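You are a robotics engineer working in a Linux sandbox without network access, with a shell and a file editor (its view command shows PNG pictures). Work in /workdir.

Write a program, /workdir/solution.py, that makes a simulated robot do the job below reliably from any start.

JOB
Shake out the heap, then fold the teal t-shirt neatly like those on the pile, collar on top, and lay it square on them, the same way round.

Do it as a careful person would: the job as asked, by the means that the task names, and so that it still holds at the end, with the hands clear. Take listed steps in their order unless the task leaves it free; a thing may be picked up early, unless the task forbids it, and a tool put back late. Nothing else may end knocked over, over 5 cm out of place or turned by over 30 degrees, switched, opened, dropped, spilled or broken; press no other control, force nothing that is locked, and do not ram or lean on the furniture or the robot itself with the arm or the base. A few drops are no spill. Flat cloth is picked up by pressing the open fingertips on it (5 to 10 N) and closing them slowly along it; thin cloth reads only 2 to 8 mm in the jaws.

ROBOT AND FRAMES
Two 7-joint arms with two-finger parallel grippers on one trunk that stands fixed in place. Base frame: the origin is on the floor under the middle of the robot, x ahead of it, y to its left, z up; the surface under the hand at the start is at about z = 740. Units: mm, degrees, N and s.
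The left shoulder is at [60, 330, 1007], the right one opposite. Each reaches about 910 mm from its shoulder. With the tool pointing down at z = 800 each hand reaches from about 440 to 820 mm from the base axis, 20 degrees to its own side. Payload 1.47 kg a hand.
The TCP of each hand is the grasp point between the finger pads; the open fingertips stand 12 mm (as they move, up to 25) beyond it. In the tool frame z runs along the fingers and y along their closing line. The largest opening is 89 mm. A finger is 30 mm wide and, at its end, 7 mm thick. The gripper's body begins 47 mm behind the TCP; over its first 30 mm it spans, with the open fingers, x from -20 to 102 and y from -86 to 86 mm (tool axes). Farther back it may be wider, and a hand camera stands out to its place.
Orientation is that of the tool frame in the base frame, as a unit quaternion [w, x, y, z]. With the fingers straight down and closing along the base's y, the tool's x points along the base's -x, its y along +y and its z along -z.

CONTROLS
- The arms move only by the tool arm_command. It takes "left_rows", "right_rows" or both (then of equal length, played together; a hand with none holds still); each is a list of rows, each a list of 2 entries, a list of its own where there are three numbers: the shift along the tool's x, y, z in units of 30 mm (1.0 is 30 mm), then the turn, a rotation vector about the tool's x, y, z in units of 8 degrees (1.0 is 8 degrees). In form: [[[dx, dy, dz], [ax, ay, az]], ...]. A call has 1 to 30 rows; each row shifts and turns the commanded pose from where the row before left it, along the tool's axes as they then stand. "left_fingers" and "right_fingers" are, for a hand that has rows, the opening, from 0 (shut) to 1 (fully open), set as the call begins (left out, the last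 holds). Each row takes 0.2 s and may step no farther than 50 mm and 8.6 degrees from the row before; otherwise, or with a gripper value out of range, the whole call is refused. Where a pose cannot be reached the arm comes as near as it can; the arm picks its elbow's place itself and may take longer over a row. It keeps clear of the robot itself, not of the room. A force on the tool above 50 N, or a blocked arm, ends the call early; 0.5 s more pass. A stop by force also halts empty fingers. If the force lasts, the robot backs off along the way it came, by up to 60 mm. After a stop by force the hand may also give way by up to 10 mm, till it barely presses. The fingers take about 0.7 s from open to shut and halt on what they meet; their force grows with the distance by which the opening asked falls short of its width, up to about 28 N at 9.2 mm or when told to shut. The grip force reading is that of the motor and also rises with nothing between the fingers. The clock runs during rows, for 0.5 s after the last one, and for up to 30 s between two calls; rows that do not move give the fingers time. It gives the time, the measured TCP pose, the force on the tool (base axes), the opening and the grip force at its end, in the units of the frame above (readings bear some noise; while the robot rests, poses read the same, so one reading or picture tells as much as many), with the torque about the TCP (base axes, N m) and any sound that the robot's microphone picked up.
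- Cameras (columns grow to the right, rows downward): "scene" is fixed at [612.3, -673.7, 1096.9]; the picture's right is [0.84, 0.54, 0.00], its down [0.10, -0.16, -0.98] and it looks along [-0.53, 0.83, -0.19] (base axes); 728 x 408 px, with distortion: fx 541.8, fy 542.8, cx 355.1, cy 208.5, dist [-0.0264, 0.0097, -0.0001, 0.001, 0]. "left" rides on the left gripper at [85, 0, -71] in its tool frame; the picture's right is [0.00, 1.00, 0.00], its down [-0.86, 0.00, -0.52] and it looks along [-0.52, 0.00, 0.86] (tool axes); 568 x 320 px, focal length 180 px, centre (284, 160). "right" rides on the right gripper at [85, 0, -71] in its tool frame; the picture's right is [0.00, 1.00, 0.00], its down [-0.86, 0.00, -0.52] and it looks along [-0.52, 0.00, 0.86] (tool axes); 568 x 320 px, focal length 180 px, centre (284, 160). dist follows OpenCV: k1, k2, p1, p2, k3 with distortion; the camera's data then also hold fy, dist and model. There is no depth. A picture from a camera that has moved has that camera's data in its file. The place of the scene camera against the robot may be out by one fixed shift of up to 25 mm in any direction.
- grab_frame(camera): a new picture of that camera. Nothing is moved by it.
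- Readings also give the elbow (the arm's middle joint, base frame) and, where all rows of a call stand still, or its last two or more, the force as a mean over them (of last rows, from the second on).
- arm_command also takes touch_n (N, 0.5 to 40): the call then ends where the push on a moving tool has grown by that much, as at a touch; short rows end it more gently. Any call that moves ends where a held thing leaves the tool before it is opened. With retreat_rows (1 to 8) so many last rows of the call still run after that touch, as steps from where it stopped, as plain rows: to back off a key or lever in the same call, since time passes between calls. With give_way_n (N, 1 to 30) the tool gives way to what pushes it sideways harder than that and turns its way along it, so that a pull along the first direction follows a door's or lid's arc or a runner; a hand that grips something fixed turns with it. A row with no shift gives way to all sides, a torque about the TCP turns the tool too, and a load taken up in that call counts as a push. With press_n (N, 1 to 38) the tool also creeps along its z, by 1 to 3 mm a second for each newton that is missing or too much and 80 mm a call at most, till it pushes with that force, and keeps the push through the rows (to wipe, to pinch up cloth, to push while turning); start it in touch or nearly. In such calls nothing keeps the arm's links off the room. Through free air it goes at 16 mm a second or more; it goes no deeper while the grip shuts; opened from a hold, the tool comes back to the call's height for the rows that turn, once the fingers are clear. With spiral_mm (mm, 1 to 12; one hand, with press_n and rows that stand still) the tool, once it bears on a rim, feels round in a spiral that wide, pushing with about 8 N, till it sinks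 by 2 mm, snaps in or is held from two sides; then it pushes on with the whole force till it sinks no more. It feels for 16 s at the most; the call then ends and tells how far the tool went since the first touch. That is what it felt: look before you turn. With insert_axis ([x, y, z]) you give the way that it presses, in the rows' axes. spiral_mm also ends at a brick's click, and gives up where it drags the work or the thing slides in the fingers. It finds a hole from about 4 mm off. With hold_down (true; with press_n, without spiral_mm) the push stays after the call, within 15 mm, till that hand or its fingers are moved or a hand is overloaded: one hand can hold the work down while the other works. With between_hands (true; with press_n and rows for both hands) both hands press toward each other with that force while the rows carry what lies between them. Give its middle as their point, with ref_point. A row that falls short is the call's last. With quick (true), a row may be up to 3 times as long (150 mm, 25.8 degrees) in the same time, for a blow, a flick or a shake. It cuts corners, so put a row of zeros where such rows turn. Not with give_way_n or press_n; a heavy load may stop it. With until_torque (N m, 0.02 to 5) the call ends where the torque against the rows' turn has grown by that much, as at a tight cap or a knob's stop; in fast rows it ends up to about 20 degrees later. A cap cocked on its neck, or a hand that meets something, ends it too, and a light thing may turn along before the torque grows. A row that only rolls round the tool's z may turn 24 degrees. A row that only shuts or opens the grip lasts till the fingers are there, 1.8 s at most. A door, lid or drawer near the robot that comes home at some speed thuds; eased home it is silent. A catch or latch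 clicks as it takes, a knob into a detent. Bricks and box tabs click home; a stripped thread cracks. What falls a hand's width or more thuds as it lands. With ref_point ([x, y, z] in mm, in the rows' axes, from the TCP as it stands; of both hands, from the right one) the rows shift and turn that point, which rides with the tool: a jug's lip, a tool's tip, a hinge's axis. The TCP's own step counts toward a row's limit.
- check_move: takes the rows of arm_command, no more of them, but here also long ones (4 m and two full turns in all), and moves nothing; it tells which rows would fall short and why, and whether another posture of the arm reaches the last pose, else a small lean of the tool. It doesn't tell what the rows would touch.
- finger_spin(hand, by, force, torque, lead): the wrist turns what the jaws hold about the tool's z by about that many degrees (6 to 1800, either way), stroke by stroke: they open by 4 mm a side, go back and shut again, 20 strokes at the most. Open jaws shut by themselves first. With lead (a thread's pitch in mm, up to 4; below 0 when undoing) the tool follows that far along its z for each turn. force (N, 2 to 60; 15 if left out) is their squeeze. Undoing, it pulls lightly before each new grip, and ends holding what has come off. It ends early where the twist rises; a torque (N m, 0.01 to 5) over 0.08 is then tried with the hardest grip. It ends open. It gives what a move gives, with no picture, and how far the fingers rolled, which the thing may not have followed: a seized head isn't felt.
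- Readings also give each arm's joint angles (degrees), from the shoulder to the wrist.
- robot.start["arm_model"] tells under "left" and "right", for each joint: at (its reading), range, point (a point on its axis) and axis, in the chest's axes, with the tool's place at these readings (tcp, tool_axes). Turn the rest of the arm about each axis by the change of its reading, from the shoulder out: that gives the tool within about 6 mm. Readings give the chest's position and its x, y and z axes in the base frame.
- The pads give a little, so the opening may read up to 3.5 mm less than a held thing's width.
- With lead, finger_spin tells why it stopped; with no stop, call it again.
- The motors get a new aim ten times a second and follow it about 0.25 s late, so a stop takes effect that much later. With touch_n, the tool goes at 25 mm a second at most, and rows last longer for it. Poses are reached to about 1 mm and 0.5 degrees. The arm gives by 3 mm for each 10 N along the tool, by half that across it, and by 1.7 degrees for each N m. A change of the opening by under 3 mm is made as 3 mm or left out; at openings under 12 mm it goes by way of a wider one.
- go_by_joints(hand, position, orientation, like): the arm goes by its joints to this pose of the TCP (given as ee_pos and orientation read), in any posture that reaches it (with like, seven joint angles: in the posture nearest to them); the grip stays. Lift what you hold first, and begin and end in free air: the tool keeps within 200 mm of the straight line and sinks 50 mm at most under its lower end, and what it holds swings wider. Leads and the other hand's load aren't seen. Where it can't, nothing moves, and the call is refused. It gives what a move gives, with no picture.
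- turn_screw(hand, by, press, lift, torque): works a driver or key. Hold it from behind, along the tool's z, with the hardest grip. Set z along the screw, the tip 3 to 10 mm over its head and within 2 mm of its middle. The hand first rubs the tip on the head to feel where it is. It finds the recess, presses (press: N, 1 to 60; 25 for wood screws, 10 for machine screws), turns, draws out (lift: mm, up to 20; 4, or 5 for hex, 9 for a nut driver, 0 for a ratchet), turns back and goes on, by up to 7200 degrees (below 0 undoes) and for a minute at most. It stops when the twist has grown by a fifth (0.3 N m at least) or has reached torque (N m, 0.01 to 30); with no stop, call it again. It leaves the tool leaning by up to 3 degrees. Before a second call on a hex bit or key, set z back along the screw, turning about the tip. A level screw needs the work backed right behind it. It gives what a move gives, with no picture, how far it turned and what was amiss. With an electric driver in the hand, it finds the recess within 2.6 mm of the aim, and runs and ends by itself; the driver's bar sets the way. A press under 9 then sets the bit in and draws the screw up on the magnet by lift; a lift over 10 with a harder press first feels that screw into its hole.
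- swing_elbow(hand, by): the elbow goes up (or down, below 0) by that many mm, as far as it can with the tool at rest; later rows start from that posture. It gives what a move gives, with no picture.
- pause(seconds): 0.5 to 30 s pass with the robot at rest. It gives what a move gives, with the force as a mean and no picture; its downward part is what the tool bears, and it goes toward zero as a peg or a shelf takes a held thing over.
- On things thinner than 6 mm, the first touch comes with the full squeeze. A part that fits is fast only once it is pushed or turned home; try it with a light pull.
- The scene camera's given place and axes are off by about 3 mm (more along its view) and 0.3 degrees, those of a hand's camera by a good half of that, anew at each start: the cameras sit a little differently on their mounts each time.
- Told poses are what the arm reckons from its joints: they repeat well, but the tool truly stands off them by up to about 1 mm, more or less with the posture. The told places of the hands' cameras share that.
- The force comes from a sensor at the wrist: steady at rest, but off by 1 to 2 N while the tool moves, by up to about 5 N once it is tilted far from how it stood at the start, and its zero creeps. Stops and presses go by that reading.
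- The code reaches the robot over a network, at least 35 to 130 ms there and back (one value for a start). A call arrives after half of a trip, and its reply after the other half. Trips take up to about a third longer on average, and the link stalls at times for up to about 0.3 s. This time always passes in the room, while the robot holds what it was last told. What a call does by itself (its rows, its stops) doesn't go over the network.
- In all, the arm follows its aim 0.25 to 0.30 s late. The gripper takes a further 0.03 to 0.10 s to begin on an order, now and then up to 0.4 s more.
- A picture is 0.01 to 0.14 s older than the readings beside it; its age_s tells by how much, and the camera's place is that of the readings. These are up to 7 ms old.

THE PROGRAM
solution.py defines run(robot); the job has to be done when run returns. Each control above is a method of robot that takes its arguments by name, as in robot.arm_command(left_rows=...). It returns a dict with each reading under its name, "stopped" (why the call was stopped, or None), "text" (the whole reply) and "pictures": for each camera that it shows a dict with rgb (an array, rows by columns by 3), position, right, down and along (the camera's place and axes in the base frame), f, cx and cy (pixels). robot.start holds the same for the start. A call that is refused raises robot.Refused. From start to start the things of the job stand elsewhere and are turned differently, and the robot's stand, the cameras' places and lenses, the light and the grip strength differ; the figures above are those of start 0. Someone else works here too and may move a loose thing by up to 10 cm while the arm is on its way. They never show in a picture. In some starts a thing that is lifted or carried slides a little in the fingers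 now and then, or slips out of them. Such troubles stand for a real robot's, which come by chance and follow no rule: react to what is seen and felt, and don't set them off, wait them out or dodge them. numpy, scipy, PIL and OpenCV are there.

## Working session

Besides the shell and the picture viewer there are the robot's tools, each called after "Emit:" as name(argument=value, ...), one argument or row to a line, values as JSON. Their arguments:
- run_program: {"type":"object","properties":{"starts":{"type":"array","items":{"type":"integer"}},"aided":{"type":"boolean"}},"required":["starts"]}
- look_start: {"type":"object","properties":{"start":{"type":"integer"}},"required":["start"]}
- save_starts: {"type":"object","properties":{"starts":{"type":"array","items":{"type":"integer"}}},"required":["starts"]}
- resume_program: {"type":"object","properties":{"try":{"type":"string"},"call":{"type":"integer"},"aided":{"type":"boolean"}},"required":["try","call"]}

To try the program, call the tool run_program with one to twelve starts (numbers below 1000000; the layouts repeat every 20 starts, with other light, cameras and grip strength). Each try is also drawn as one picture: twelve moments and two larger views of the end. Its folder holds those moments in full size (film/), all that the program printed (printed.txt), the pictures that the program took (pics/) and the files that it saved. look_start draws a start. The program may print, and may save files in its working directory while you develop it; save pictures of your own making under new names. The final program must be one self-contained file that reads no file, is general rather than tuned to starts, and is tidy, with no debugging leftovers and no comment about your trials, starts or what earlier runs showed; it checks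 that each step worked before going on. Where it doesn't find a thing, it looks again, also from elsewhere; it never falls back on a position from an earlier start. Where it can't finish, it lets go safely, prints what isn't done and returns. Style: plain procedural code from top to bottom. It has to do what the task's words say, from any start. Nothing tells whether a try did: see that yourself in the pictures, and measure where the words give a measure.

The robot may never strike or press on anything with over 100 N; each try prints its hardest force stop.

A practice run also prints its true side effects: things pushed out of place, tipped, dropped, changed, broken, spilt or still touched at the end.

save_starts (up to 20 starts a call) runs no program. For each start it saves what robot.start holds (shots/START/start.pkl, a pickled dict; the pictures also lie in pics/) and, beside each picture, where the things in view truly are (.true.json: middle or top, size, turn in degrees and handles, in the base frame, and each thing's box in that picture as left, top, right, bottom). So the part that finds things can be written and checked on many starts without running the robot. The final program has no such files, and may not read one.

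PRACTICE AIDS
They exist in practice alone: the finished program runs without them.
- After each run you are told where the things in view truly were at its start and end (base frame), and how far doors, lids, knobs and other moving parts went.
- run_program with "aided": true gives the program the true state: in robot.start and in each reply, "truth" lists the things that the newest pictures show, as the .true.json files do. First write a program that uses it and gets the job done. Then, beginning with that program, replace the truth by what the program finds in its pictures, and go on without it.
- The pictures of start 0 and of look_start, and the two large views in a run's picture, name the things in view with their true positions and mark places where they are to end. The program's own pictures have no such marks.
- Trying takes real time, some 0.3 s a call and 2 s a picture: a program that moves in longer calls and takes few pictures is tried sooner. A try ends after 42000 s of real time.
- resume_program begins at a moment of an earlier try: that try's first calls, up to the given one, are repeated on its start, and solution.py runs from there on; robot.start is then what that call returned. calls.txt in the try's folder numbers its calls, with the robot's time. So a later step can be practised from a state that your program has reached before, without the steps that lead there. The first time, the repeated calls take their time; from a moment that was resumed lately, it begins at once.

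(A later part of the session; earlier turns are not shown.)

```bash
cd /workdir; cat dev/p2.py; cat dev/hook.py dev/vary.py
```

```text
def end_of(patch, direction, inset=28.0):
    """A place just inside the end of the patch that lies farthest in that direction."""
    depth = patch @ direction[:2]
    end = patch[depth > depth.max() - 6.0].mean(axis=0)
    inward = patch[np.linalg.norm(patch - end, axis=1) < 2.2 * inset].mean(axis=0) - end
    return spot(*(end + inward / max(np.linalg.norm(inward), 1e-6) * inset))


def extent(view, place, direction):
    """How far from place the cloth goes on in that direction."""
    steps = np.arange(0.0, 600.0, CELL)
    cells = ((place[:2] + np.outer(steps, direction[:2]) - [MAP_X, MAP_Y]) / CELL).astype(np.float32)
    values = cv2.remap(view, cells[None, :, 1], cells[None, :, 0], cv2.INTER_NEAREST)[0]
    return float(steps[np.argmax(values <= 0)])


# ----------------------------------------------------------------- looking

PILE_LENGTH, PILE_WIDTH = 372.0, 286.0
PILE_SHAPE = outline([(160, 77), (136, 137), (-184, 137), (-184, -137), (136, -137), (160, -77), (138, 0), (160, 77)])


def find_pile(shots):
    """Keep the pose of the pile's top shirt, heading toward its collar, whenever it is seen well."""
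    view, _ = top_view(shots, PILE_HEIGHT)
    if "pile" in state:
        fits = [fit_outline(view, PILE_SHAPE, state["pile"], 120.0, 24.0)]
    else:
        wide = cv2.distanceTransform((view > 0).astype(np.uint8), cv2.DIST_L2, 5) * CELL > 105.0
        fits = [fit_outline(view, PILE_SHAPE, (*patch.mean(axis=0), turn), 90.0, 87.0)
                for patch in blobs(wide)[:3] for turn in (0.0, 180.0)]
    pose, match = max(fits, key=lambda fit: fit[1], default=(None, 0.0))
    note("pile", pose, match)
    if match > 0.45:
        state["pile"] = np.array([pose[0], pose[1], wrap(pose[2])])


def shirt_view(shots):
    """Maps of the loose shirt and its print, with the pile blanked out."""
    view, white = top_view(shots)
    local = np.abs(in_frame(map_points(), state["pile"]))
    on_pile = (local[..., 0] < PILE_LENGTH / 2 + 45) & (local[..., 1] < PILE_WIDTH / 2 + 35)
    view = np.where(on_pile, np.minimum(view, 0), view)
    return view, white & (view > 0)


def shirt_patch(view):
    patches = blobs(view > 0)
    require(patches and len(patches[0]) > 300, "the shirt is not in sight")
    return patches[0]


def lookout(hand):
    return aim(hand, spot(440, 190, 470), 0.0, 15.0) if hand == "left" else aim(hand, spot(460, -330, 485), 0.0, 17.0)


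def raise_hands(robot, targets):
    """Draw empty hands straight up off the cloth, then go to the targets and open wide."""
    move(robot, [(shifted(targets, UP * 90.0), 60)])
    move(robot, [(targets, 120)], {hand: 1.0 for hand in targets})


def survey(robot):
    """Map the table with both hand cameras."""
    raise_hands(robot, {hand: lookout(hand) for hand in HANDS})
    shots = shoot(robot, HANDS)
    find_pile(shots[:1])
    return shirt_view(shots)


def look_from_left(robot):
    """Map the shirt with the left camera while the right hand holds it."""
    return shirt_patch(shirt_view(shoot(robot, ["left"]))[0])


# ------------------------------------------------------------- shaking out

def loose_end(patch):
    """The part of the heap that sticks out most where the right hand can pinch it."""
    middle = patch.mean(axis=0)
    ends = []
    for angle in range(0, 360, 15):
        place = end_of(patch, heading(angle))
        if 215 < np.linalg.norm((place - SHOULDER["right"])[:2]) < 790 and place[0] > 140:
            ends.append((np.linalg.norm(place[:2] - middle), place[0], place[1]))
    return spot(*max(ends)[1:]) if ends else spot(*middle)


def hang_and_trail(robot):
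    """Shake the shirt from the right hand and trail it onto the table; gives the corner that hung lowest."""
    top = aim("right", spot(430, -70, 900))
    dip = (top[0] - UP * 125.0,) + top[1:]
    legs = [(shifted(["right"], UP * 120.0), 60), ({"right": aim("right", spot(450, -230, 520))}, 100), ({"right": top}, 100)]
    legs += 2 * [({"right": dip}, 140), ({}, 1), ({"right": top}, 140), ({}, 1)]
    carry(robot, ["right"], legs + [({}, 3)])
    note("hang")
    watch = (spot(400, -110, 330), -80.0, heading(-80.0) * 38.0)
    move(robot, [({"right": aim("right", spot(430, -90, 820))}, 60), ({"right": aim("right", spot(430, -390, 620))}, 65),
                 ({"right": aim("right", spot(430, -720, 270)), "left": watch}, 70)], {"left": 1.0})
    require(holding(["right"]), "the cloth left the fingers")
    return end_of(look_from_left(robot), heading(90.0))


def lay_toward_robot(robot, left_y, span, depth, yaws):
    """Trail the cloth that hangs between the hands onto the table, from the far side to the near one."""
    y = left_y - span / 2.0
    carry(robot, HANDS, [(pair(spot(775, y, depth + 15), 90.0, span, yaws), 70), ({}, 3),
                         (pair(spot(775, y, depth - 15), 90.0, span, yaws), 45),
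                         (pair(spot(775 - depth + 90, y, 90), 90.0, span, yaws), 55),
                         (pair(spot(220, y, 40), 90.0, span, yaws), 45),
                         (pair(spot(215, y, 22), 90.0, span - 15.0, yaws), 20)])


def lay_diagonal(robot, corner):
    """Take the corner with the left hand and lay the shirt out between it and the right hand's."""
    yaws = (-60.0, -45.0)
    pinch(robot, {"left": (corner, yaws[0])})
    carry(robot, HANDS, [(shifted(HANDS, UP * 110.0), 60), (pair(spot(540, -350, 560), 90.0, 620.0, yaws), 90)])
    span = min(tauten(robot, 830.0), 780.0)
    note("span", span)
    lay_toward_robot(robot, 0.0, span, 500.0, yaws)
    release(robot, ["left"])
    raise_hands(robot, {"left": (spot(420, -150, 400), -75.0, heading(-75.0) * 35.0)})
    return look_from_left(robot)


def free_shoulder(patch):
    """The far shoulder of a shirt that lies with a sleeve to the left and a hem corner in the right hand."""
    left_end, held = end_of(patch, heading(105.0))[:2], stance("right")[0][:2]
    local = in_frame(patch, np.array([*held, bearing(left_end - held)])) * [1, -1]
    span = np.linalg.norm(left_end - held)
    sleeve = np.argmax(local[:, 1])
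    collar_depth = local[local[:, 0] > span - 125.0, 1].max()
    note("diagonal", span, local[sleeve], collar_depth)
    if not (span > 620 and 0.2 < local[sleeve, 0] / span < 0.56 and local[sleeve, 1] > 250 and collar_depth > 160):
        return None
    ring = patch[np.abs(np.linalg.norm(patch - patch[sleeve], axis=1) - 150.0) < 6.0]
    return spot(*ring[np.argmax(ring @ heading(45.0)[:2])]) - heading(18.0) * 30.0


def shake_out(robot):
    """Hang the shirt by corner after corner until the hands hold a shoulder and the hem corner below it."""
    if not holding(["right"]):
        pinch(robot, {"right": (loose_end(shirt_patch(survey(robot)[0])), 0.0)}, feel=True)
    corner = hang_and_trail(robot)
    for _ in range(5):
        release(robot, ["right"])
        move(robot, [({"left": lookout("left"), **shifted(["right"], UP * 110.0)}, 110)])
        pinch(robot, {"right": (corner, 75.0)})
        corner = hang_and_trail(robot)
        note("corner", corner)
        if np.linalg.norm((corner - SHOULDER["left"])[:2]) > 810.0:
            continue
        patch = lay_diagonal(robot, corner)
        shoulder = free_shoulder(patch)
        if shoulder is not None:
            pinch(robot, {"left": (shoulder, -75.0)})
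            return
        corner = end_of(patch, heading(105.0))
    raise Setback("the shirt does not come open")


# ----------------------------------------------------------------- folding

BODY_SHAPE = outline([(0, 150), (0, -228), (380, -228)])
BASE_SHAPE = outline([(90, 228), (0, 228), (0, -228), (90, -228)])
COLLAR_SHAPE = outline([(-37, -190), (0, -80), (-25, 0), (0, 80), (-37, 190)])
FOLDED_LENGTH = 362.0
LAYERS = 0.45
AGAIN = False
Z_PATH = [(70.0, 495.0), (-160.0, 275.0), (-90.0, 215.0), (60.0, 90.0), (105.0, 35.0)]


def spread_flat(robot):
    """Lay the shirt flat, collar to the left; gives the pose of its collar and whether the print is up."""
    for _ in range(3):
        yaws = (-60.0, -45.0)
        carry(robot, HANDS, [(shifted(HANDS, UP * 110.0), 60), (pair(spot(620, -385, 620), 90.0, 490.0, yaws), 90)])
        span = tauten(robot, 680.0)
        note("span", span)
        lay_toward_robot(robot, -100.0, span, 570.0, yaws)
        release(robot, HANDS)
        view, white = survey(robot)
        body, body_match = fit_outline(view, BODY_SHAPE, (410.0, -125.0 - span, 90.0), 90.0, 15.0)
        collar, collar_match = fit_outline(view, COLLAR_SHAPE, (*at_pose(body, 655.0, 0.0)[:2], body[2]), 60.0, 12.0)
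        note("flat", body, body_match, collar, collar_match, white.sum())
        if min(body_match, collar_match) > 0.45:
            return view, collar, white.sum() > 30
        require(min(body_match, collar_match) > 0.25, "the shirt does not lie flat")
        corner = end_of(shirt_patch(view), heading(body[2] - 135.0), 35.0)
        pinch(robot, {"left": (at_pose(collar, -72.0, -200.0), -60.0), "right": (corner, -45.0)})
    raise Setback("the shirt does not lie flat")


def fold_hem_under(robot, view, collar, face_up):
    """Hang the shirt by both shoulders, lay its lower half down and the upper half over it, print on top."""
    halves = [min(185.0, extent(view, at_pose(collar, -66.0, 0.0), heading(collar[2] + side)) - 24.0) for side in (90.0, -90.0)]
    note("halves", halves)
    turn = wrap(collar[2] - (0.0 if face_up else 180.0))
    side = 1 if face_up else -1
    places = [at_pose(collar, -150.0, left) for left in (halves[0], -halves[1])][::side]
    forward = heading(collar[2])
    places = [place + forward * np.clip(extent(view, place, forward) - 33.0, 55.0, 86.0) for place in places]
    yaws = np.array([turn - 90.0, turn - 90.0 * side])
    pinch(robot, {hand: (place, yaw) for hand, place, yaw in zip(HANDS, places, yaws)})
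    span, depth = sum(halves) - 8.0, 585.0
    lower = 654.0 - FOLDED_LENGTH
    fold_x, y = 300.0, -320.0
    hem_x = fold_x + lower
    middle = (places[0] + places[1]) / 2.0
    way = ((middle + [0, -60, 150], 0.0), (middle + [60, -150, 430], 0.5), (spot(hem_x, y, depth + 45), 1.0))
    carry(robot, HANDS, [(pair(place, 90.0 + turn * (1 - done), span, yaws - turn * done), 75) for place, done in way] + [({}, 4)])
    note("hang")
    upper = depth - lower
    path = [spot(hem_x, y, depth), spot(fold_x - 10, y, upper + 10), spot(fold_x + 90, y, upper - 50),
            spot(fold_x + upper - 40, y, 90), spot(fold_x + upper + 5, y, 25)]
    carry(robot, HANDS, [(pair(place, 90.0, span, yaws - turn), 45) for place in path])
    release(robot, HANDS)
    view, white = survey(robot)
    base, base_match = fit_outline(view, BASE_SHAPE, (fold_x, y, 0.0), 70.0, 12.0)
    collar, collar_match = fit_outline(view, COLLAR_SHAPE, (*at_pose(base, FOLDED_LENGTH, 0.0)[:2], base[2]), 50.0, 9.0)
    note("halved", base, base_match, collar, collar_match, white.sum())
    require(min(base_match, collar_match) > 0.25 and white.sum() > 30, "the first fold is crooked")
    return view, base, collar


def side_pair(pose, along, left, height, span):
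    """Targets on a line along the pose, the left hand toward the collar; both lean away from the wall."""
    far, near = (at_pose(pose, along + side * span / 2.0, left, height) for side in (1, -1))
    tip, yaw, lean = aim("left", far, pose[2])
    return {"left": (tip, yaw, lean + heading(90.0) * np.clip((far[1] - 365.0) * 0.5, 0.0, 25.0)),
            "right": aim("right", near, pose[2] + 180.0, np.clip(near[1] * 0.14, 0.0, 42.0))}


def fold_sides_onto_pile(robot, base, collar):
    """Hang the shirt by its left fold line and lay it on the pile, so that both sides go under."""
    far, near = at_pose(collar, -98.0, 146.0), at_pose(base, 36.0, 146.0)
    axis = bearing(far - near)
    pinch(robot, {"left": (far, axis), "right": (near, axis + 180.0)}, LAYERS)
    span = np.linalg.norm(far - near)
    line = (*(far + near)[:2] / 2.0, axis)
    pile = state["pile"]
    along = -185.0 + 36.0 + span / 2.0
    carry(robot, HANDS, [(side_pair(line, 0.0, -70.0, 200.0, span), 70), (side_pair(line, 0.0, 0.0, 560.0, span), 70)])
    note("hang")
    carry(robot, HANDS, [(side_pair(pile, along, 70.0, PILE_HEIGHT + 530.0, span), 48), ({}, 5)])
    note("hang")
    carry(robot, HANDS, [(side_pair(pile, along, left, PILE_HEIGHT + height, span), 40) for left, height in Z_PATH])
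    note("hang")
    release(robot, HANDS)
    move(robot, [(shifted(HANDS, UP * 80.0), 40), (side_pair(pile, along, -100.0, 250.0, span), 80)])
    move(robot, [({"right": aim("right", spot(380, -120, 300))}, 110)])
    above = at_pose(pile, -30.0, 0.0, 330.0)
    move(robot, [({"right": lookout("right"), "left": (above, pile[2], heading(pile[2]) * 17.0)}, 110)], {hand: 1.0 for hand in HANDS})
    shoot(robot, ["left"])
    note("hang")


# -------------------------------------------------------------------- job

def start_posture(robot):
    for hand, like in zip(HANDS, ([24, 0, 0, 90, 0, 75, 0], [0, 0, 0, 90, 0, 75, 0])):
        tip, yaw, lean = lookout(hand)
        axes = tool_axes(yaw, lean)
        x, y, z, w = Rotation.from_matrix(axes).as_quat().tolist()
        remember(robot.go_by_joints(hand=hand, position=(tip - TIP * axes[:, 2]).tolist(), orientation=[w, x, y, z], like=like))


def free_left_hand(robot):
    """After a setback: leave the shirt in the right hand, or else on the free part of the table."""
    if holding(["left"]) and not holding(["right"]):
        move(robot, [({"right": aim("right", spot(330, -620, 450))}, 80)])
        move(robot, [({"left": aim("left", spot(450, 50, 750))}, 70), ({"left": aim("left", spot(450, -80, 750))}, 70),
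                     ({"left": aim("left", spot(420, -280, 100))}, 70)])
    release(robot, ["left"])
    if holding(["right"]):
        move(robot, [({"right": aim("right", spot(450, -330, max(stance("right")[0][2] - TABLE, 300.0)))}, 80)])
    raise_hands(robot, {"left": lookout("left")})


def run(robot):
    remember(robot.start)
    start_posture(robot)
    find_pile(shoot(robot, ["left"]))
    for _ in range(3):
        try:
            shake_out(robot)
            view, base, collar = fold_hem_under(robot, *spread_flat(robot))
            if AGAIN:
                view, base, collar = fold_hem_under(robot, view, collar, True)
            fold_sides_onto_pile(robot, base, collar)
            return
        except Setback as trouble:
            print("Starting over:", trouble)
            free_left_hand(robot)


import time, json, sys, traceback
np.set_printoptions(precision=1, suppress=True, linewidth=200)
DEV = {}


class Enough(BaseException):
    pass


def log(*a):
    with open("log.txt", "a") as f:
        print(*a, file=f)


def note(*a):
    if a[0] == "hang":
        if DEV["scene"]:
            DEV["spy"].grab_frame(camera="scene")
        return
    log("NOTE", state.get("t"), *[round(float(x), 2) if isinstance(x, (float, np.floating)) else x for x in a])


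class Spy:
    def __init__(s, robot):
        s.r = robot; s.start = robot.start; s.Refused = robot.Refused; s.n = 0; s.t0 = time.time()

    def __getattr__(s, name):
        def call(**kw):
            who = [f.name for f in traceback.extract_stack()[:-1] if f.name not in ("call", "move", "carry", "run", "main_run", "<module>", "shoot", "note", "<listcomp>")][-2:]
            if (state.get("t") or 0) > (DEV["early"] if "shake_out" in [f.name for f in traceback.extract_stack()] else DEV["late"]):
                raise Enough()
            want = {}
            if name == "arm_command":
                for h in HANDS:
                    if h + "_rows" in kw:
                        p, R = DEV.get("cmd" + h) or measured(h)
                        p, R = measured(h)
                        for d, w in kw[h + "_rows"]:
                            p, R = p + R @ d * 30, R @ Rotation.from_rotvec(np.radians(w) * 8).as_matrix()
                        want[h] = p
            r = getattr(s.r, name)(**kw); s.n += 1
            if name == "grab_frame":
                log(f"#{s.n} pic {kw['camera']}")
                for t in r.get("truth", []):
                    if "lab" in t["name"] and DEV.get("last") != t["own_corners"]:
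                        DEV["last"] = t["own_corners"]
                        log("   TRUTH", json.dumps({k: v for k, v in t.items() if k not in ("name", "box")}))
                return r
            log(f"#{s.n} t={r['t']} w={time.time() - s.t0:.0f} {'/'.join(who)} n={len(kw.get('left_rows') or kw.get('right_rows') or [])}", r["stopped"] or "")
            for h in HANDS:
                if h in want or name != "arm_command":
                    log("    ", h[0], r[h + "_ee_pos"], "err", np.round(np.array(r[h + "_ee_pos"]) - want.get(h, r[h + "_ee_pos"])), "F", r[h + "_contact_force"], "op", r[h + "_opening"], "J", np.round(r[h + "_joint angles"]).astype(int).tolist(), "ey", round(r[h + "_elbow"][1]))
            return r
        return call


main_run = run


def run(robot):
    xs = [385.6, 461.7, 461.9, 387.2, 390.8, 389.2, 518.2, 392.0, 442.7, 387.4, 460.7, 462.1]
    k = int(np.argmin(np.abs(np.array(xs) - robot.start["left_ee_pos"][0])))
    DEV.update(spy=Spy(robot), scene=True, early=125, late=205)
    vary(k)
    try:
        main_run(DEV["spy"])
    except Enough:
        print("time cap")
    except Exception:
        log(traceback.format_exc()); print(traceback.format_exc()[-400:])


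def vary(k):
    global LAYERS, AGAIN
    LAYERS = [0.45, 0.7][k % 2]
    AGAIN = k % 4 >= 2
    log("vary", k, LAYERS, AGAIN)
```

```bash
cd /workdir; ls runs; ls runs/* | head -60; cat dev/mont.py dev/lg.py; nproc
```

```text
002_start1
003_start1
004_start0
004_start1
004_start2
005_start0
005_start1
005_start10
005_start11
005_start2
005_start3
005_start4
005_start5
005_start6
005_start7
005_start8
005_start9
006_start0
006_start1
006_start10
006_start11
006_start2
006_start3
006_start4
006_start5
006_start6
006_start7
006_start8
006_start9
007_start0
007_start1
007_start10
007_start11
007_start2
007_start3
007_start4
007_start5
007_start6
007_start7
007_start8
007_start9
runs/002_start1:
pics

runs/003_start1:
calls.txt
film
film.png
pics
printed.txt
solution.py

runs/004_start0:
calls.txt
film
film.png
pics
printed.txt
solution.py

runs/004_start1:
calls.txt
film
film.png
pics
printed.txt
solution.py

runs/004_start2:
calls.txt
film
film.png
pics
printed.txt
solution.py

runs/005_start0:
calls.txt
film
film.png
pics
printed.txt
solution.py

runs/005_start1:
calls.txt
film
film.png
pics
printed.txt
solution.py

runs/005_start10:
calls.txt
film
film.png
pics
printed.txt
solution.py

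runs/005_start11:
"""mont.py run starts [first] : top views of the hand pictures, one row a start"""
from geo import *
import glob,sys,re
def tops(run,k):
    d=f'../runs/{run}_start{k}';return [f for f in sorted(glob.glob(d+'/pics/*.png')) if not f.endswith('scene.png') and '/000_' not in f]
if __name__=='__main__':
    run=sys.argv[1];ks=sys.argv[2].split(',');a=int(sys.argv[3]);n=int(sys.argv[4]);s=float(sys.argv[5]) if len(sys.argv)>5 else 3.2
    rows=[]
    for k in ks:
        ims=[]
        for f in tops(run,k)[a:a+n]:
            im=np.clip(ortho(loadpic(f),744,110,850,-850,130,s)*1.4,0,255).astype(np.uint8);cv2.putText(im,f'{k} '+f.split('/')[-1][:5],(3,12),0,.45,(255,255,0),1);ims.append(im);z=im*0
        rows.append(np.hstack(ims+[z]*(n-len(ims))))
    cv2.imwrite('../v/a.png',np.vstack(rows)[:,:,::-1])
import sys,re,json
run=sys.argv[1]
for k in sys.argv[2].split(','):
    print('==',k);prev='';pic=''
    for l in open(f'../runs/{run}_start{k}/log.txt'):
        if l.startswith('#'):
            if ' pic ' in l:pic=l.split()[0]+l.split()[2][0]
            else:prev=l.split()[3].split('/')[-1]
            if 'stopped' in l and 'force on the tool changed' not in l:print('  ',l[:170].strip())
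        elif 'TRUTH' in l:
            t=json.loads(l.split('TRUTH')[1]);f=lambda p:'(%d,%d,%d)'%(p[0],p[1],p[2]-740)
            if len(sys.argv)<4 or re.search(sys.argv[3],prev+pic):print('  ',pic,prev[:14],'hem',*map(f,t['own_corners'][:2]),'slv',*map(f,t['own_corners'][2:]),'neck',f(t['neck']),t['lies_open'],int(t['top_z']-740))
        elif l.startswith('NOTE') and ' pile ' not in l and len(sys.argv)<4:print('  ',l.strip()[5:])
2
```

View /workdir/start0/pics/000_scene.png

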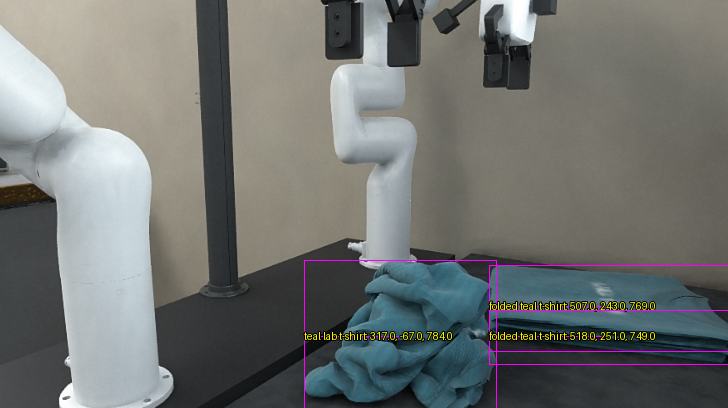

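```bash
cd /workdir/dev; cat geo.py tP4.py tS.py; python lg.py 007 0,1,2,3,4,5,6,7,8,9,10,11 | grep -m40 -A2 '=='; ls ../shots | head -30
```

```text
import pickle,numpy as np,cv2,json
def project(p,P):
    d=np.asarray(P,float)-np.asarray(p['position'])
    x=d@np.asarray(p['right']);y=d@np.asarray(p['down']);z=d@np.asarray(p['along'])
    zz=np.where(z>1,z,1)
    x=x/zz;y=y/zz
    if 'dist' in p:
        k1,k2,p1,p2,k3=p['dist'];r2=x*x+y*y
        g=1+k1*r2+k2*r2*r2+k3*r2**3
        x,y=x*g+2*p1*x*y+p2*(r2+2*x*x),y*g+p1*(r2+2*y*y)+2*p2*x*y
    u=p['cx']+p['f']*x;v=p['cy']+p.get('fy',p['f'])*y
    return np.where(z>1,u,-1e4),np.where(z>1,v,-1e4)
def ortho(p,z=740,x0=0,x1=1000,y0=-1000,y1=700,s=2.0):
    xs=np.arange(x1,x0,-s);ys=np.arange(y1,y0,-s)
    X,Y=np.meshgrid(xs,ys,indexing='ij')
    u,v=project(p,np.stack([X,Y,np.full_like(X,z)],-1))
    return cv2.remap(np.ascontiguousarray(p['rgb']),u.astype(np.float32),v.astype(np.float32),cv2.INTER_LINEAR)
def grid(im,x1=1000,y1=700,s=2.0,step=100):
    im=im.copy();h,w=im.shape[:2];ov=im.copy()
    for x in range(int(x1//step*step),int(x1-h*s),-step):
        r=int((x1-x)/s);cv2.line(ov,(0,r),(w,r),(255,255,0),1)
    for y in range(int(y1//step*step),int(y1-w*s),-step):
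        c=int((y1-y)/s);cv2.line(ov,(c,0),(c,h),(255,255,0),1)
    im=cv2.addWeighted(im,.8,ov,.2,0)
    for x in range(int(x1//step*step),int(x1-h*s),-step):
        r=int((x1-x)/s);cv2.putText(im,str(x),(2,r-2),0,.35,(255,255,0),1)
    for y in range(int(y1//step*step),int(y1-w*s),-step):
        c=int((y1-y)/s);cv2.putText(im,str(y),(c+2,h-4),0,.35,(255,255,0),1)
    return im
def loadpic(f):
    p=json.load(open(f[:-4]+'.json'));p['rgb']=cv2.imread(f)[:,:,::-1].copy();return p
from geo import *
import glob
np.set_printoptions(precision=1,suppress=True)
exec(open('p1.py').read());exec(open('p2.py').read())
def note(*a):print(*a,end=' ')
ims=[]
for k in range(12):
    state.clear();p=loadpic(sorted(glob.glob(f'../runs/006_start{k}/pics/*left.png'))[-1]);find_pile([(p,88.8)])
    v,w=shirt_view([(p,88.8),(loadpic(f'../shots/{k}/pics/000_right.png'),88.8)]);e=loose_end(shirt_patch(v));print(e)
    im=ortho(p,745,100,800,-400,500,2.4).copy();cv2.circle(im,(int((500-e[1])/2.4),int((800-e[0])/2.4)),5,(255,0,0),2);ims.append(im)
cv2.imwrite('../v/a.png',np.vstack([np.hstack(ims[i:i+4]) for i in(0,4,8)])[:,:,::-1])
from sim import *
import os;os.chdir('/tmp')
if os.path.exists('log.txt'):os.remove('log.txt')
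import solution
k=int(sys.argv[1]);r=Sim(k,flat=flatshirt(520,-700,90));pic=r.picture;r.picture=lambda c:pic('left' if c=='scene' else c)
le=solution.loose_end
solution.loose_end=lambda p:solution.end_of(p,solution.heading(160)) if r.t<15 else le(p)
solution.run(r);print(r.score());r.sheet(f'/workdir/v/d{k}.png',cols=6)
== 0
   #3l start_posture hem (223,-75,4) (327,-49,2) slv (237,-193,12) (248,-8,1) neck (426,-99,5) 0.12 144
   #12s hang_and_trail hem (392,-94,219) (493,-27,449) slv (429,-72,874) (501,-36,289) neck (395,-97,618) 0.06 935
--
== 1
   #3l start_posture hem (427,-104,4) (323,-131,2) slv (414,13,12) (402,-172,1) neck (224,-81,5) 0.12 144
   #19l raise_hands hem (427,-104,4) (323,-131,2) slv (413,14,12) (402,-172,1) neck (224,-81,5) 0.12 130
--
== 2
   #3l start_posture hem (427,-104,4) (323,-131,2) slv (414,13,12) (402,-172,1) neck (224,-81,5) 0.12 144
   #19l raise_hands hem (427,-106,4) (320,-130,2) slv (413,16,11) (400,-174,1) neck (228,-43,4) 0.13 121
--
== 3
   #3l start_posture hem (223,-75,4) (327,-49,2) slv (237,-193,12) (248,-8,1) neck (426,-99,5) 0.12 144
   #12s hang_and_trail hem (392,-99,220) (492,-9,449) slv (435,-77,869) (519,-36,298) neck (396,-99,628) 0.07 936
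--
== 4
   #3l start_posture hem (427,-104,4) (323,-131,2) slv (414,13,12) (402,-172,1) neck (224,-81,5) 0.12 144
   #15s hang_and_trail hem (388,-78,302) (439,-175,321) slv (449,12,635) (399,-75,557) neck (398,-48,815) 0.08 928
--
== 5
   #3l start_posture hem (427,-104,4) (323,-131,2) slv (414,13,12) (402,-172,1) neck (224,-81,5) 0.12 144
   #19l raise_hands hem (427,-104,4) (323,-131,2) slv (413,14,12) (402,-172,1) neck (224,-81,5) 0.12 130
--
== 6
   #3l start_posture hem (427,-104,4) (323,-131,2) slv (414,13,12) (402,-172,1) neck (224,-81,5) 0.12 144
   #19l raise_hands hem (427,-104,4) (323,-131,2) slv (413,13,12) (402,-172,1) neck (224,-81,5) 0.12 130
--
== 7
   #3l start_posture hem (427,-104,4) (323,-131,2) slv (414,13,12) (402,-172,1) neck (224,-81,5) 0.12 144
   #19l raise_hands hem (427,-104,4) (322,-132,2) slv (411,16,12) (402,-172,1) neck (223,-69,4) 0.12 128
--
== 8
   #3l start_posture hem (223,-75,4) (327,-49,2) slv (237,-193,12) (248,-8,1) neck (426,-99,5) 0.12 144
   #12s hang_and_trail hem (391,-93,228) (459,17,457) slv (426,-79,865) (489,11,299) neck (419,-119,626) 0.07 935
--
== 9
   #3l start_posture hem (427,-104,4) (323,-131,2) slv (414,13,12) (402,-172,1) neck (224,-81,5) 0.12 144
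   #19l raise_hands hem (427,-104,4) (321,-132,2) slv (412,16,11) (403,-172,1) neck (226,-58,3) 0.12 126
--
== 10
   #3l start_posture hem (427,-104,4) (323,-131,2) slv (414,13,12) (402,-172,1) neck (224,-81,5) 0.12 144
   #19l raise_hands hem (427,-104,4) (322,-132,2) slv (411,16,11) (402,-172,1) neck (226,-65,3) 0.12 127
--
== 11
   #3l start_posture hem (427,-104,4) (323,-131,2) slv (414,13,12) (402,-172,1) neck (224,-81,5) 0.12 144
   #19l raise_hands hem (427,-104,4) (323,-131,2) slv (413,14,11) (402,-172,1) neck (223,-81,5) 0.12 129
0
1
10
11
12
13
14
15
16
17
18
19
2
3
4
5
6
7
8
9
```

```bash
cd /workdir/dev; python mont.py 007 0,1,8,9 0 4 2.6; cp ../v/a.png ../v/b.png; cat ../runs/007_start11/log.txt | cut -c1-200 | grep -v TRUTH | tail -120
```

```text
#26 t=46.5 w=1641 shake_out/hang_and_trail n=15 
     l [397.2, -94.9, 1088.5] err [-0.  0. -1.] F [-0.1, 0.0, -0.1] op 88.6 J [42, -10, 3, 121, 32, 41, -54] ey 327
     r [431.7, -719.8, 1032.9] err [ 2.  0. -2.] F [-0.4, -0.1, -1.1] op 4.0 J [-32, 12, -17, 91, 4, 77, -2] ey -402
#27 pic left
#28 t=47.6 w=1688 shake_out/release n=1 
     r [431.9, -719.1, 1033.8] err [0. 1. 1.] F [0.0, -0.1, 0.1] op 25.9 J [-31, 12, -17, 91, 4, 77, -2] ey -401
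#29 t=49.7 w=1713 _run_code/shake_out n=4 
     l [435.9, 190.3, 1234.0] err [ 2. -2.  0.] F [-0.6, 0.2, -0.4] op 88.6 J [17, -20, 3, 97, 1, 88, 19] ey 342
     r [432.2, -718.2, 1144.2] err [0. 1. 0.] F [-0.1, -0.3, -0.1] op 25.9 J [-33, 16, -18, 68, 5, 97, -3] ey -414
#30 t=52.7 w=1758 shake_out/pinch n=8 
     r [436.5, -252.6, 785.7] err [ 1. -2. -1.] F [-0.3, -0.3, -0.1] op 40.0 J [4, 4, 8, 147, -2, 29, -62] ey -318
#31 t=53.7 w=1801 shake_out/pinch n=2 
     r [436.7, -251.1, 767.9] err [ 1. -0.  3.] F [-0.2, -0.9, 5.4] op 40.3 J [4, 8, 8, 147, -2, 26, -62] ey -317
#32 t=56.1 w=1940 shake_out/pinch n=1 
     r [436.9, -250.5, 768.6] err [0. 1. 1.] F [-1.4, 0.4, 8.9] op 4.3 J [4, 8, 8, 147, -2, 25, -62] ey -317
#33 t=62.8 w=2327 shake_out/hang_and_trail n=22 
     r [411.4, -82.4, 1639.0] err [ 1.  2. -4.] F [0.5, -0.3, -1.7] op 4.0 J [-2, -16, 22, 61, 22, 52, -10] ey -310
#34 pic scene
#35 t=67.2 w=2569 shake_out/hang_and_trail n=15 
     l [398.6, -92.8, 1090.2] err [1. 2. 1.] F [-0.1, -0.2, 0.4] op 88.6 J [41, -10, 4, 120, 33, 41, -54] ey 327
     r [430.1, -718.3, 1036.1] err [0. 2. 2.] F [-0.3, 0.0, -0.6] op 3.6 J [-29, 12, -20, 91, 4, 77, -3] ey -399
#36 pic left
NOTE 67.2 corner [ 369.4 -200.8  740. ]
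#37 t=68.9 w=2663 lay_diagonal/pinch n=5 
     l [368.1, -202.3, 789.0] err [-1. -2.  2.] F [0.2, 0.4, 0.5] op 40.0 J [56, 40, 6, 90, -5, 50, 2] ey 139
#38 t=70.1 w=2726 lay_diagonal/pinch n=3 
     l [369.5, -201.6, 767.3] err [ 0. -1.  3.] F [-1.2, 1.3, 6.8] op 40.3 J [55, 42, 6, 91, -5, 47, 2] ey 134
#39 t=72.1 w=2847 lay_diagonal/pinch n=1 
     l [369.9, -201.8, 768.3] err [ 0. -0.  1.] F [-0.5, 0.8, 8.3] op 4.0 J [55, 42, 6, 91, -5, 47, 2] ey 135
#40 t=75.1 w=2996 shake_out/lay_diagonal n=8 
     l [528.8, -36.1, 1314.2] err [-0. -5. -6.] F [-0.9, -0.3, -0.6] op 4.0 J [37, 9, 1, 61, -1, 76, -22] ey 270
     r [528.9, -655.1, 1319.4] err [-1. -2. -2.] F [-0.3, 0.4, -0.6] op 3.6 J [-21, 7, -16, 62, 3, 80, 9] ey -374
#41 t=79.1 w=3165 lay_diagonal/tauten n=12 stopped in row 10 (right hand): the force on the tool changed by as much as was asked; the commanded pose now lies on the row's line, as far along as the too
     l [527.1, 36.4, 1313.2] err [ -2. -33.  -0.] F [-0.9, -3.1, -0.8] op 4.0 J [33, -1, -2, 74, 4, 73, -30] ey 307
     r [528.7, -727.1, 1319.1] err [-0. 34. -1.] F [-0.1, 3.1, -0.3] op 3.6 J [-31, 18, -18, 47, 12, 83, 1] ey -416
NOTE 79.1 span 744.8
#42 t=85.5 w=3440 lay_diagonal/lay_toward_robot n=25 
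     l [215.4, -7.9, 787.2] err [ 0. -0.  1.] F [-0.2, 0.2, 0.0] op 4.0 J [50, 2, 16, 149, -1, 28, 6] ey 273
     r [218.7, -739.2, 786.7] err [ 4. -2.  0.] F [-0.2, 0.2, 0.1] op 3.6 J [-43, 14, -25, 136, 11, 32, -31] ey -425
#43 t=86.5 w=3480 lay_diagonal/release n=1 
     l [216.6, -8.1, 787.2] err [ 1. -0.  0.] F [-0.3, 0.5, -0.2] op 26.6 J [49, 2, 16, 149, -1, 29, 6] ey 273
#44 t=87.4 w=3517 lay_diagonal/raise_hands n=2 
     l [215.7, -7.1, 877.4] err [-1.  1.  0.] F [-0.2, 1.1, -0.3] op 26.6 J [54, -12, 11, 145, 3, 46, 3] ey 331
#45 t=89.6 w=3615 lay_diagonal/raise_hands n=4 
     l [414.2, -138.1, 1160.1] err [-2. -2. -0.] F [-0.4, 0.3, 0.3] op 88.9 J [50, -2, -2, 100, 19, 51, -35] ey 298
#46 pic left
NOTE 89.6 diagonal 725.42 [255.5 446.8] 285.24
#47 t=91.5 w=3802 shake_out/pinch n=6 
     l [592.7, -325.8, 794.6] err [ 2. -1.  5.] F [0.0, -0.2, 2.0] op 39.6 J [45, 73, 11, 48, 38, 20, -62] ey 116
#48 t=92.7 w=3889 shake_out/pinch n=3 
     l [590.1, -324.3, 768.8] err [-1.  0.  1.] F [-0.6, 0.7, 6.6] op 40.0 J [44, 76, 12, 47, 38, 20, -64] ey 115
#49 t=98.3 w=4167 shake_out/pinch n=1 
     l [589.2, -325.4, 769.1] err [-1. -1.  0.] F [-1.3, -0.9, 6.5] op 4.0 J [44, 76, 12, 47, 38, 19, -64] ey 115
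#50 t=101.7 w=4292 _run_code/spread_flat n=10 
     l [607.6, -132.7, 1366.4] err [ 4. -7. -5.] F [-1.6, -0.3, -0.5] op 4.0 J [56, 20, -23, 58, 13, 41, -26] ey 219
     r [601.5, -622.1, 1377.1] err [-3. -1.  0.] F [0.0, 0.0, -0.7] op 3.6 J [-23, 8, -6, 60, 2, 64, 16] ey -372
#51 t=104.5 w=4377 spread_flat/tauten n=11 stopped in row 6 (left hand): the force on the tool changed by as much as was asked; the commanded pose now lies on the row's line, as far along as the tool 
     l [607.9, -90.4, 1364.6] err [ -1. -56.  -1.] F [-1.7, -2.7, -0.5] op 4.0 J [55, 13, -23, 69, 14, 38, -30] ey 250
     r [600.3, -666.0, 1377.7] err [ 0. 54. -1.] F [-0.2, 2.1, -0.4] op 3.6 J [-28, 14, -7, 52, 7, 66, 11] ey -392
NOTE 104.5 span 552.23
#52 t=110.7 w=4608 spread_flat/lay_toward_robot n=24 
     l [216.1, -104.9, 788.4] err [1. 3. 2.] F [-0.1, 0.5, -0.4] op 4.0 J [94, 17, -23, 130, 11, 35, 2] ey 197
     r [214.3, -643.8, 788.0] err [-1.  1.  1.] F [-0.2, -0.2, 0.1] op 3.6 J [-39, -2, -25, 154, -2, 28, -18] ey -372
#53 t=111.8 w=4659 spread_flat/release n=1 
     l [216.1, -104.9, 788.4] err [-0. -0.  0.] F [-0.2, 0.4, -0.2] op 26.6 J [94, 17, -23, 130, 11, 35, 2] ey 197
     r [214.3, -643.8, 788.0] err [0. 0. 0.] F [-0.6, -0.2, 0.2] op 26.3 J [-39, -2, -25, 154, -2, 28, -18] ey -372
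#54 t=112.8 w=4697 survey/raise_hands n=2 
     l [216.7, -104.3, 878.6] err [1. 1. 0.] F [-0.1, 0.7, -0.4] op 26.6 J [95, 5, -25, 127, 3, 48, 8] ey 253
     r [213.8, -644.1, 877.1] err [-0. -0. -1.] F [-0.4, -0.2, -0.4] op 26.3 J [-40, -17, -23, 149, -9, 47, -12] ey -320
#55 t=114.2 w=4719 survey/raise_hands n=5 stopped in row 5 (left hand): the arm was blocked (forearm on something outside); the commanded pose is now the measured one
     l [336.3, 52.8, 1067.8] err [ -98. -139. -166.] F [2.0, -0.5, -1.0] op 88.6 J [83, -27, -28, 125, -18, 73, 33] ey 425
     r [350.8, -473.0, 1084.0] err [-102. -143. -165.] F [5.4, 3.1, 10.9] op 88.9 J [-25, -38, -3, 134, 2, 75, -7] ey -273
#56 t=115.6 w=4722 free_left_hand/release n=1 
     l [334.5, 52.3, 1068.4] err [-2. -1.  1.] F [-0.3, 0.2, -0.1] op 26.3 J [83, -27, -28, 125, -18, 73, 33] ey 426
#57 t=116.6 w=4725 free_left_hand/raise_hands n=2 
     l [334.3, 52.7, 1158.5] err [-0.  0.  0.] F [-0.3, 0.5, -0.5] op 26.3 J [84, -25, -26, 108, -16, 87, 30] ey 411
#58 t=117.6 w=4728 free_left_hand/raise_hands n=2 stopped in row 2 (left hand): the arm was blocked (forearm on something outside); the commanded pose is now the measured one
     l [372.5, 101.6, 1188.2] err [-62. -91. -46.] F [-0.6, 0.3, -0.3] op 88.9 J [78, -27, -27, 105, -18, 89, 34] ey 423
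Traceback (most recent call last):
  File "solution.py", line 606, in run
    view, base, collar = fold_hem_under(robot, *spread_flat(robot))
                                                ~~~~~~~~~~~^^^^^^^
  File "solution.py", line 501, in spread_flat
    view, white = survey(robot)
                  ~~~~~~^^^^^^^
  File "solution.py", line 383, in survey
    raise_hands(robot, {hand: lookout(hand) for hand in HANDS})
    ~~~~~~~~~~~^^^^^^^^^^^^^^^^^^^^^^^^^^^^^^^^^^^^^^^^^^^^^^^^
  File "solution.py", line 378, in raise_hands
    move(robot, [(targets, 120)], {hand: 1.0 for hand in targets})
    ~~~~^^^^^^^^^^^^^^^^^^^^^^^^^^^^^^^^^^^^^^^^^^^^^^^^^^^^^^^^^^
  File "solution.py", line 150, in move
    require(touch, reply["stopped"])
    ~~~~~~~^^^^^^^^^^^^^^^^^^^^^^^^^
  File "solution.py", line 26, in require
    raise Setback(trouble)
<run_path>.Setback: stopped in row 5 (left hand): the arm was blocked (forearm on something outside); the commanded pose is now the measured one

During handling of the above exception, another exception occurred:

Traceback (most recent call last):
  File "solution.py", line 681, in run
    main_run(DEV["spy"])
    ~~~~~~~~^^^^^^^^^^^^
  File "solution.py", line 613, in run
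    free_left_hand(robot)
    ~~~~~~~~~~~~~~^^^^^^^
  File "solution.py", line 596, in free_left_hand
    raise_hands(robot, {"left": lookout("left")})
    ~~~~~~~~~~~^^^^^^^^^^^^^^^^^^^^^^^^^^^^^^^^^^
  File "solution.py", line 378, in raise_hands
    move(robot, [(targets, 120)], {hand: 1.0 for hand in targets})
    ~~~~^^^^^^^^^^^^^^^^^^^^^^^^^^^^^^^^^^^^^^^^^^^^^^^^^^^^^^^^^^
  File "solution.py", line 150, in move
    require(touch, reply["stopped"])
    ~~~~~~~^^^^^^^^^^^^^^^^^^^^^^^^^
  File "solution.py", line 26, in require
    raise Setback(trouble)
<run_path>.Setback: stopped in row 2 (left hand): the arm was blocked (forearm on something outside); the commanded pose is now the measured one
```

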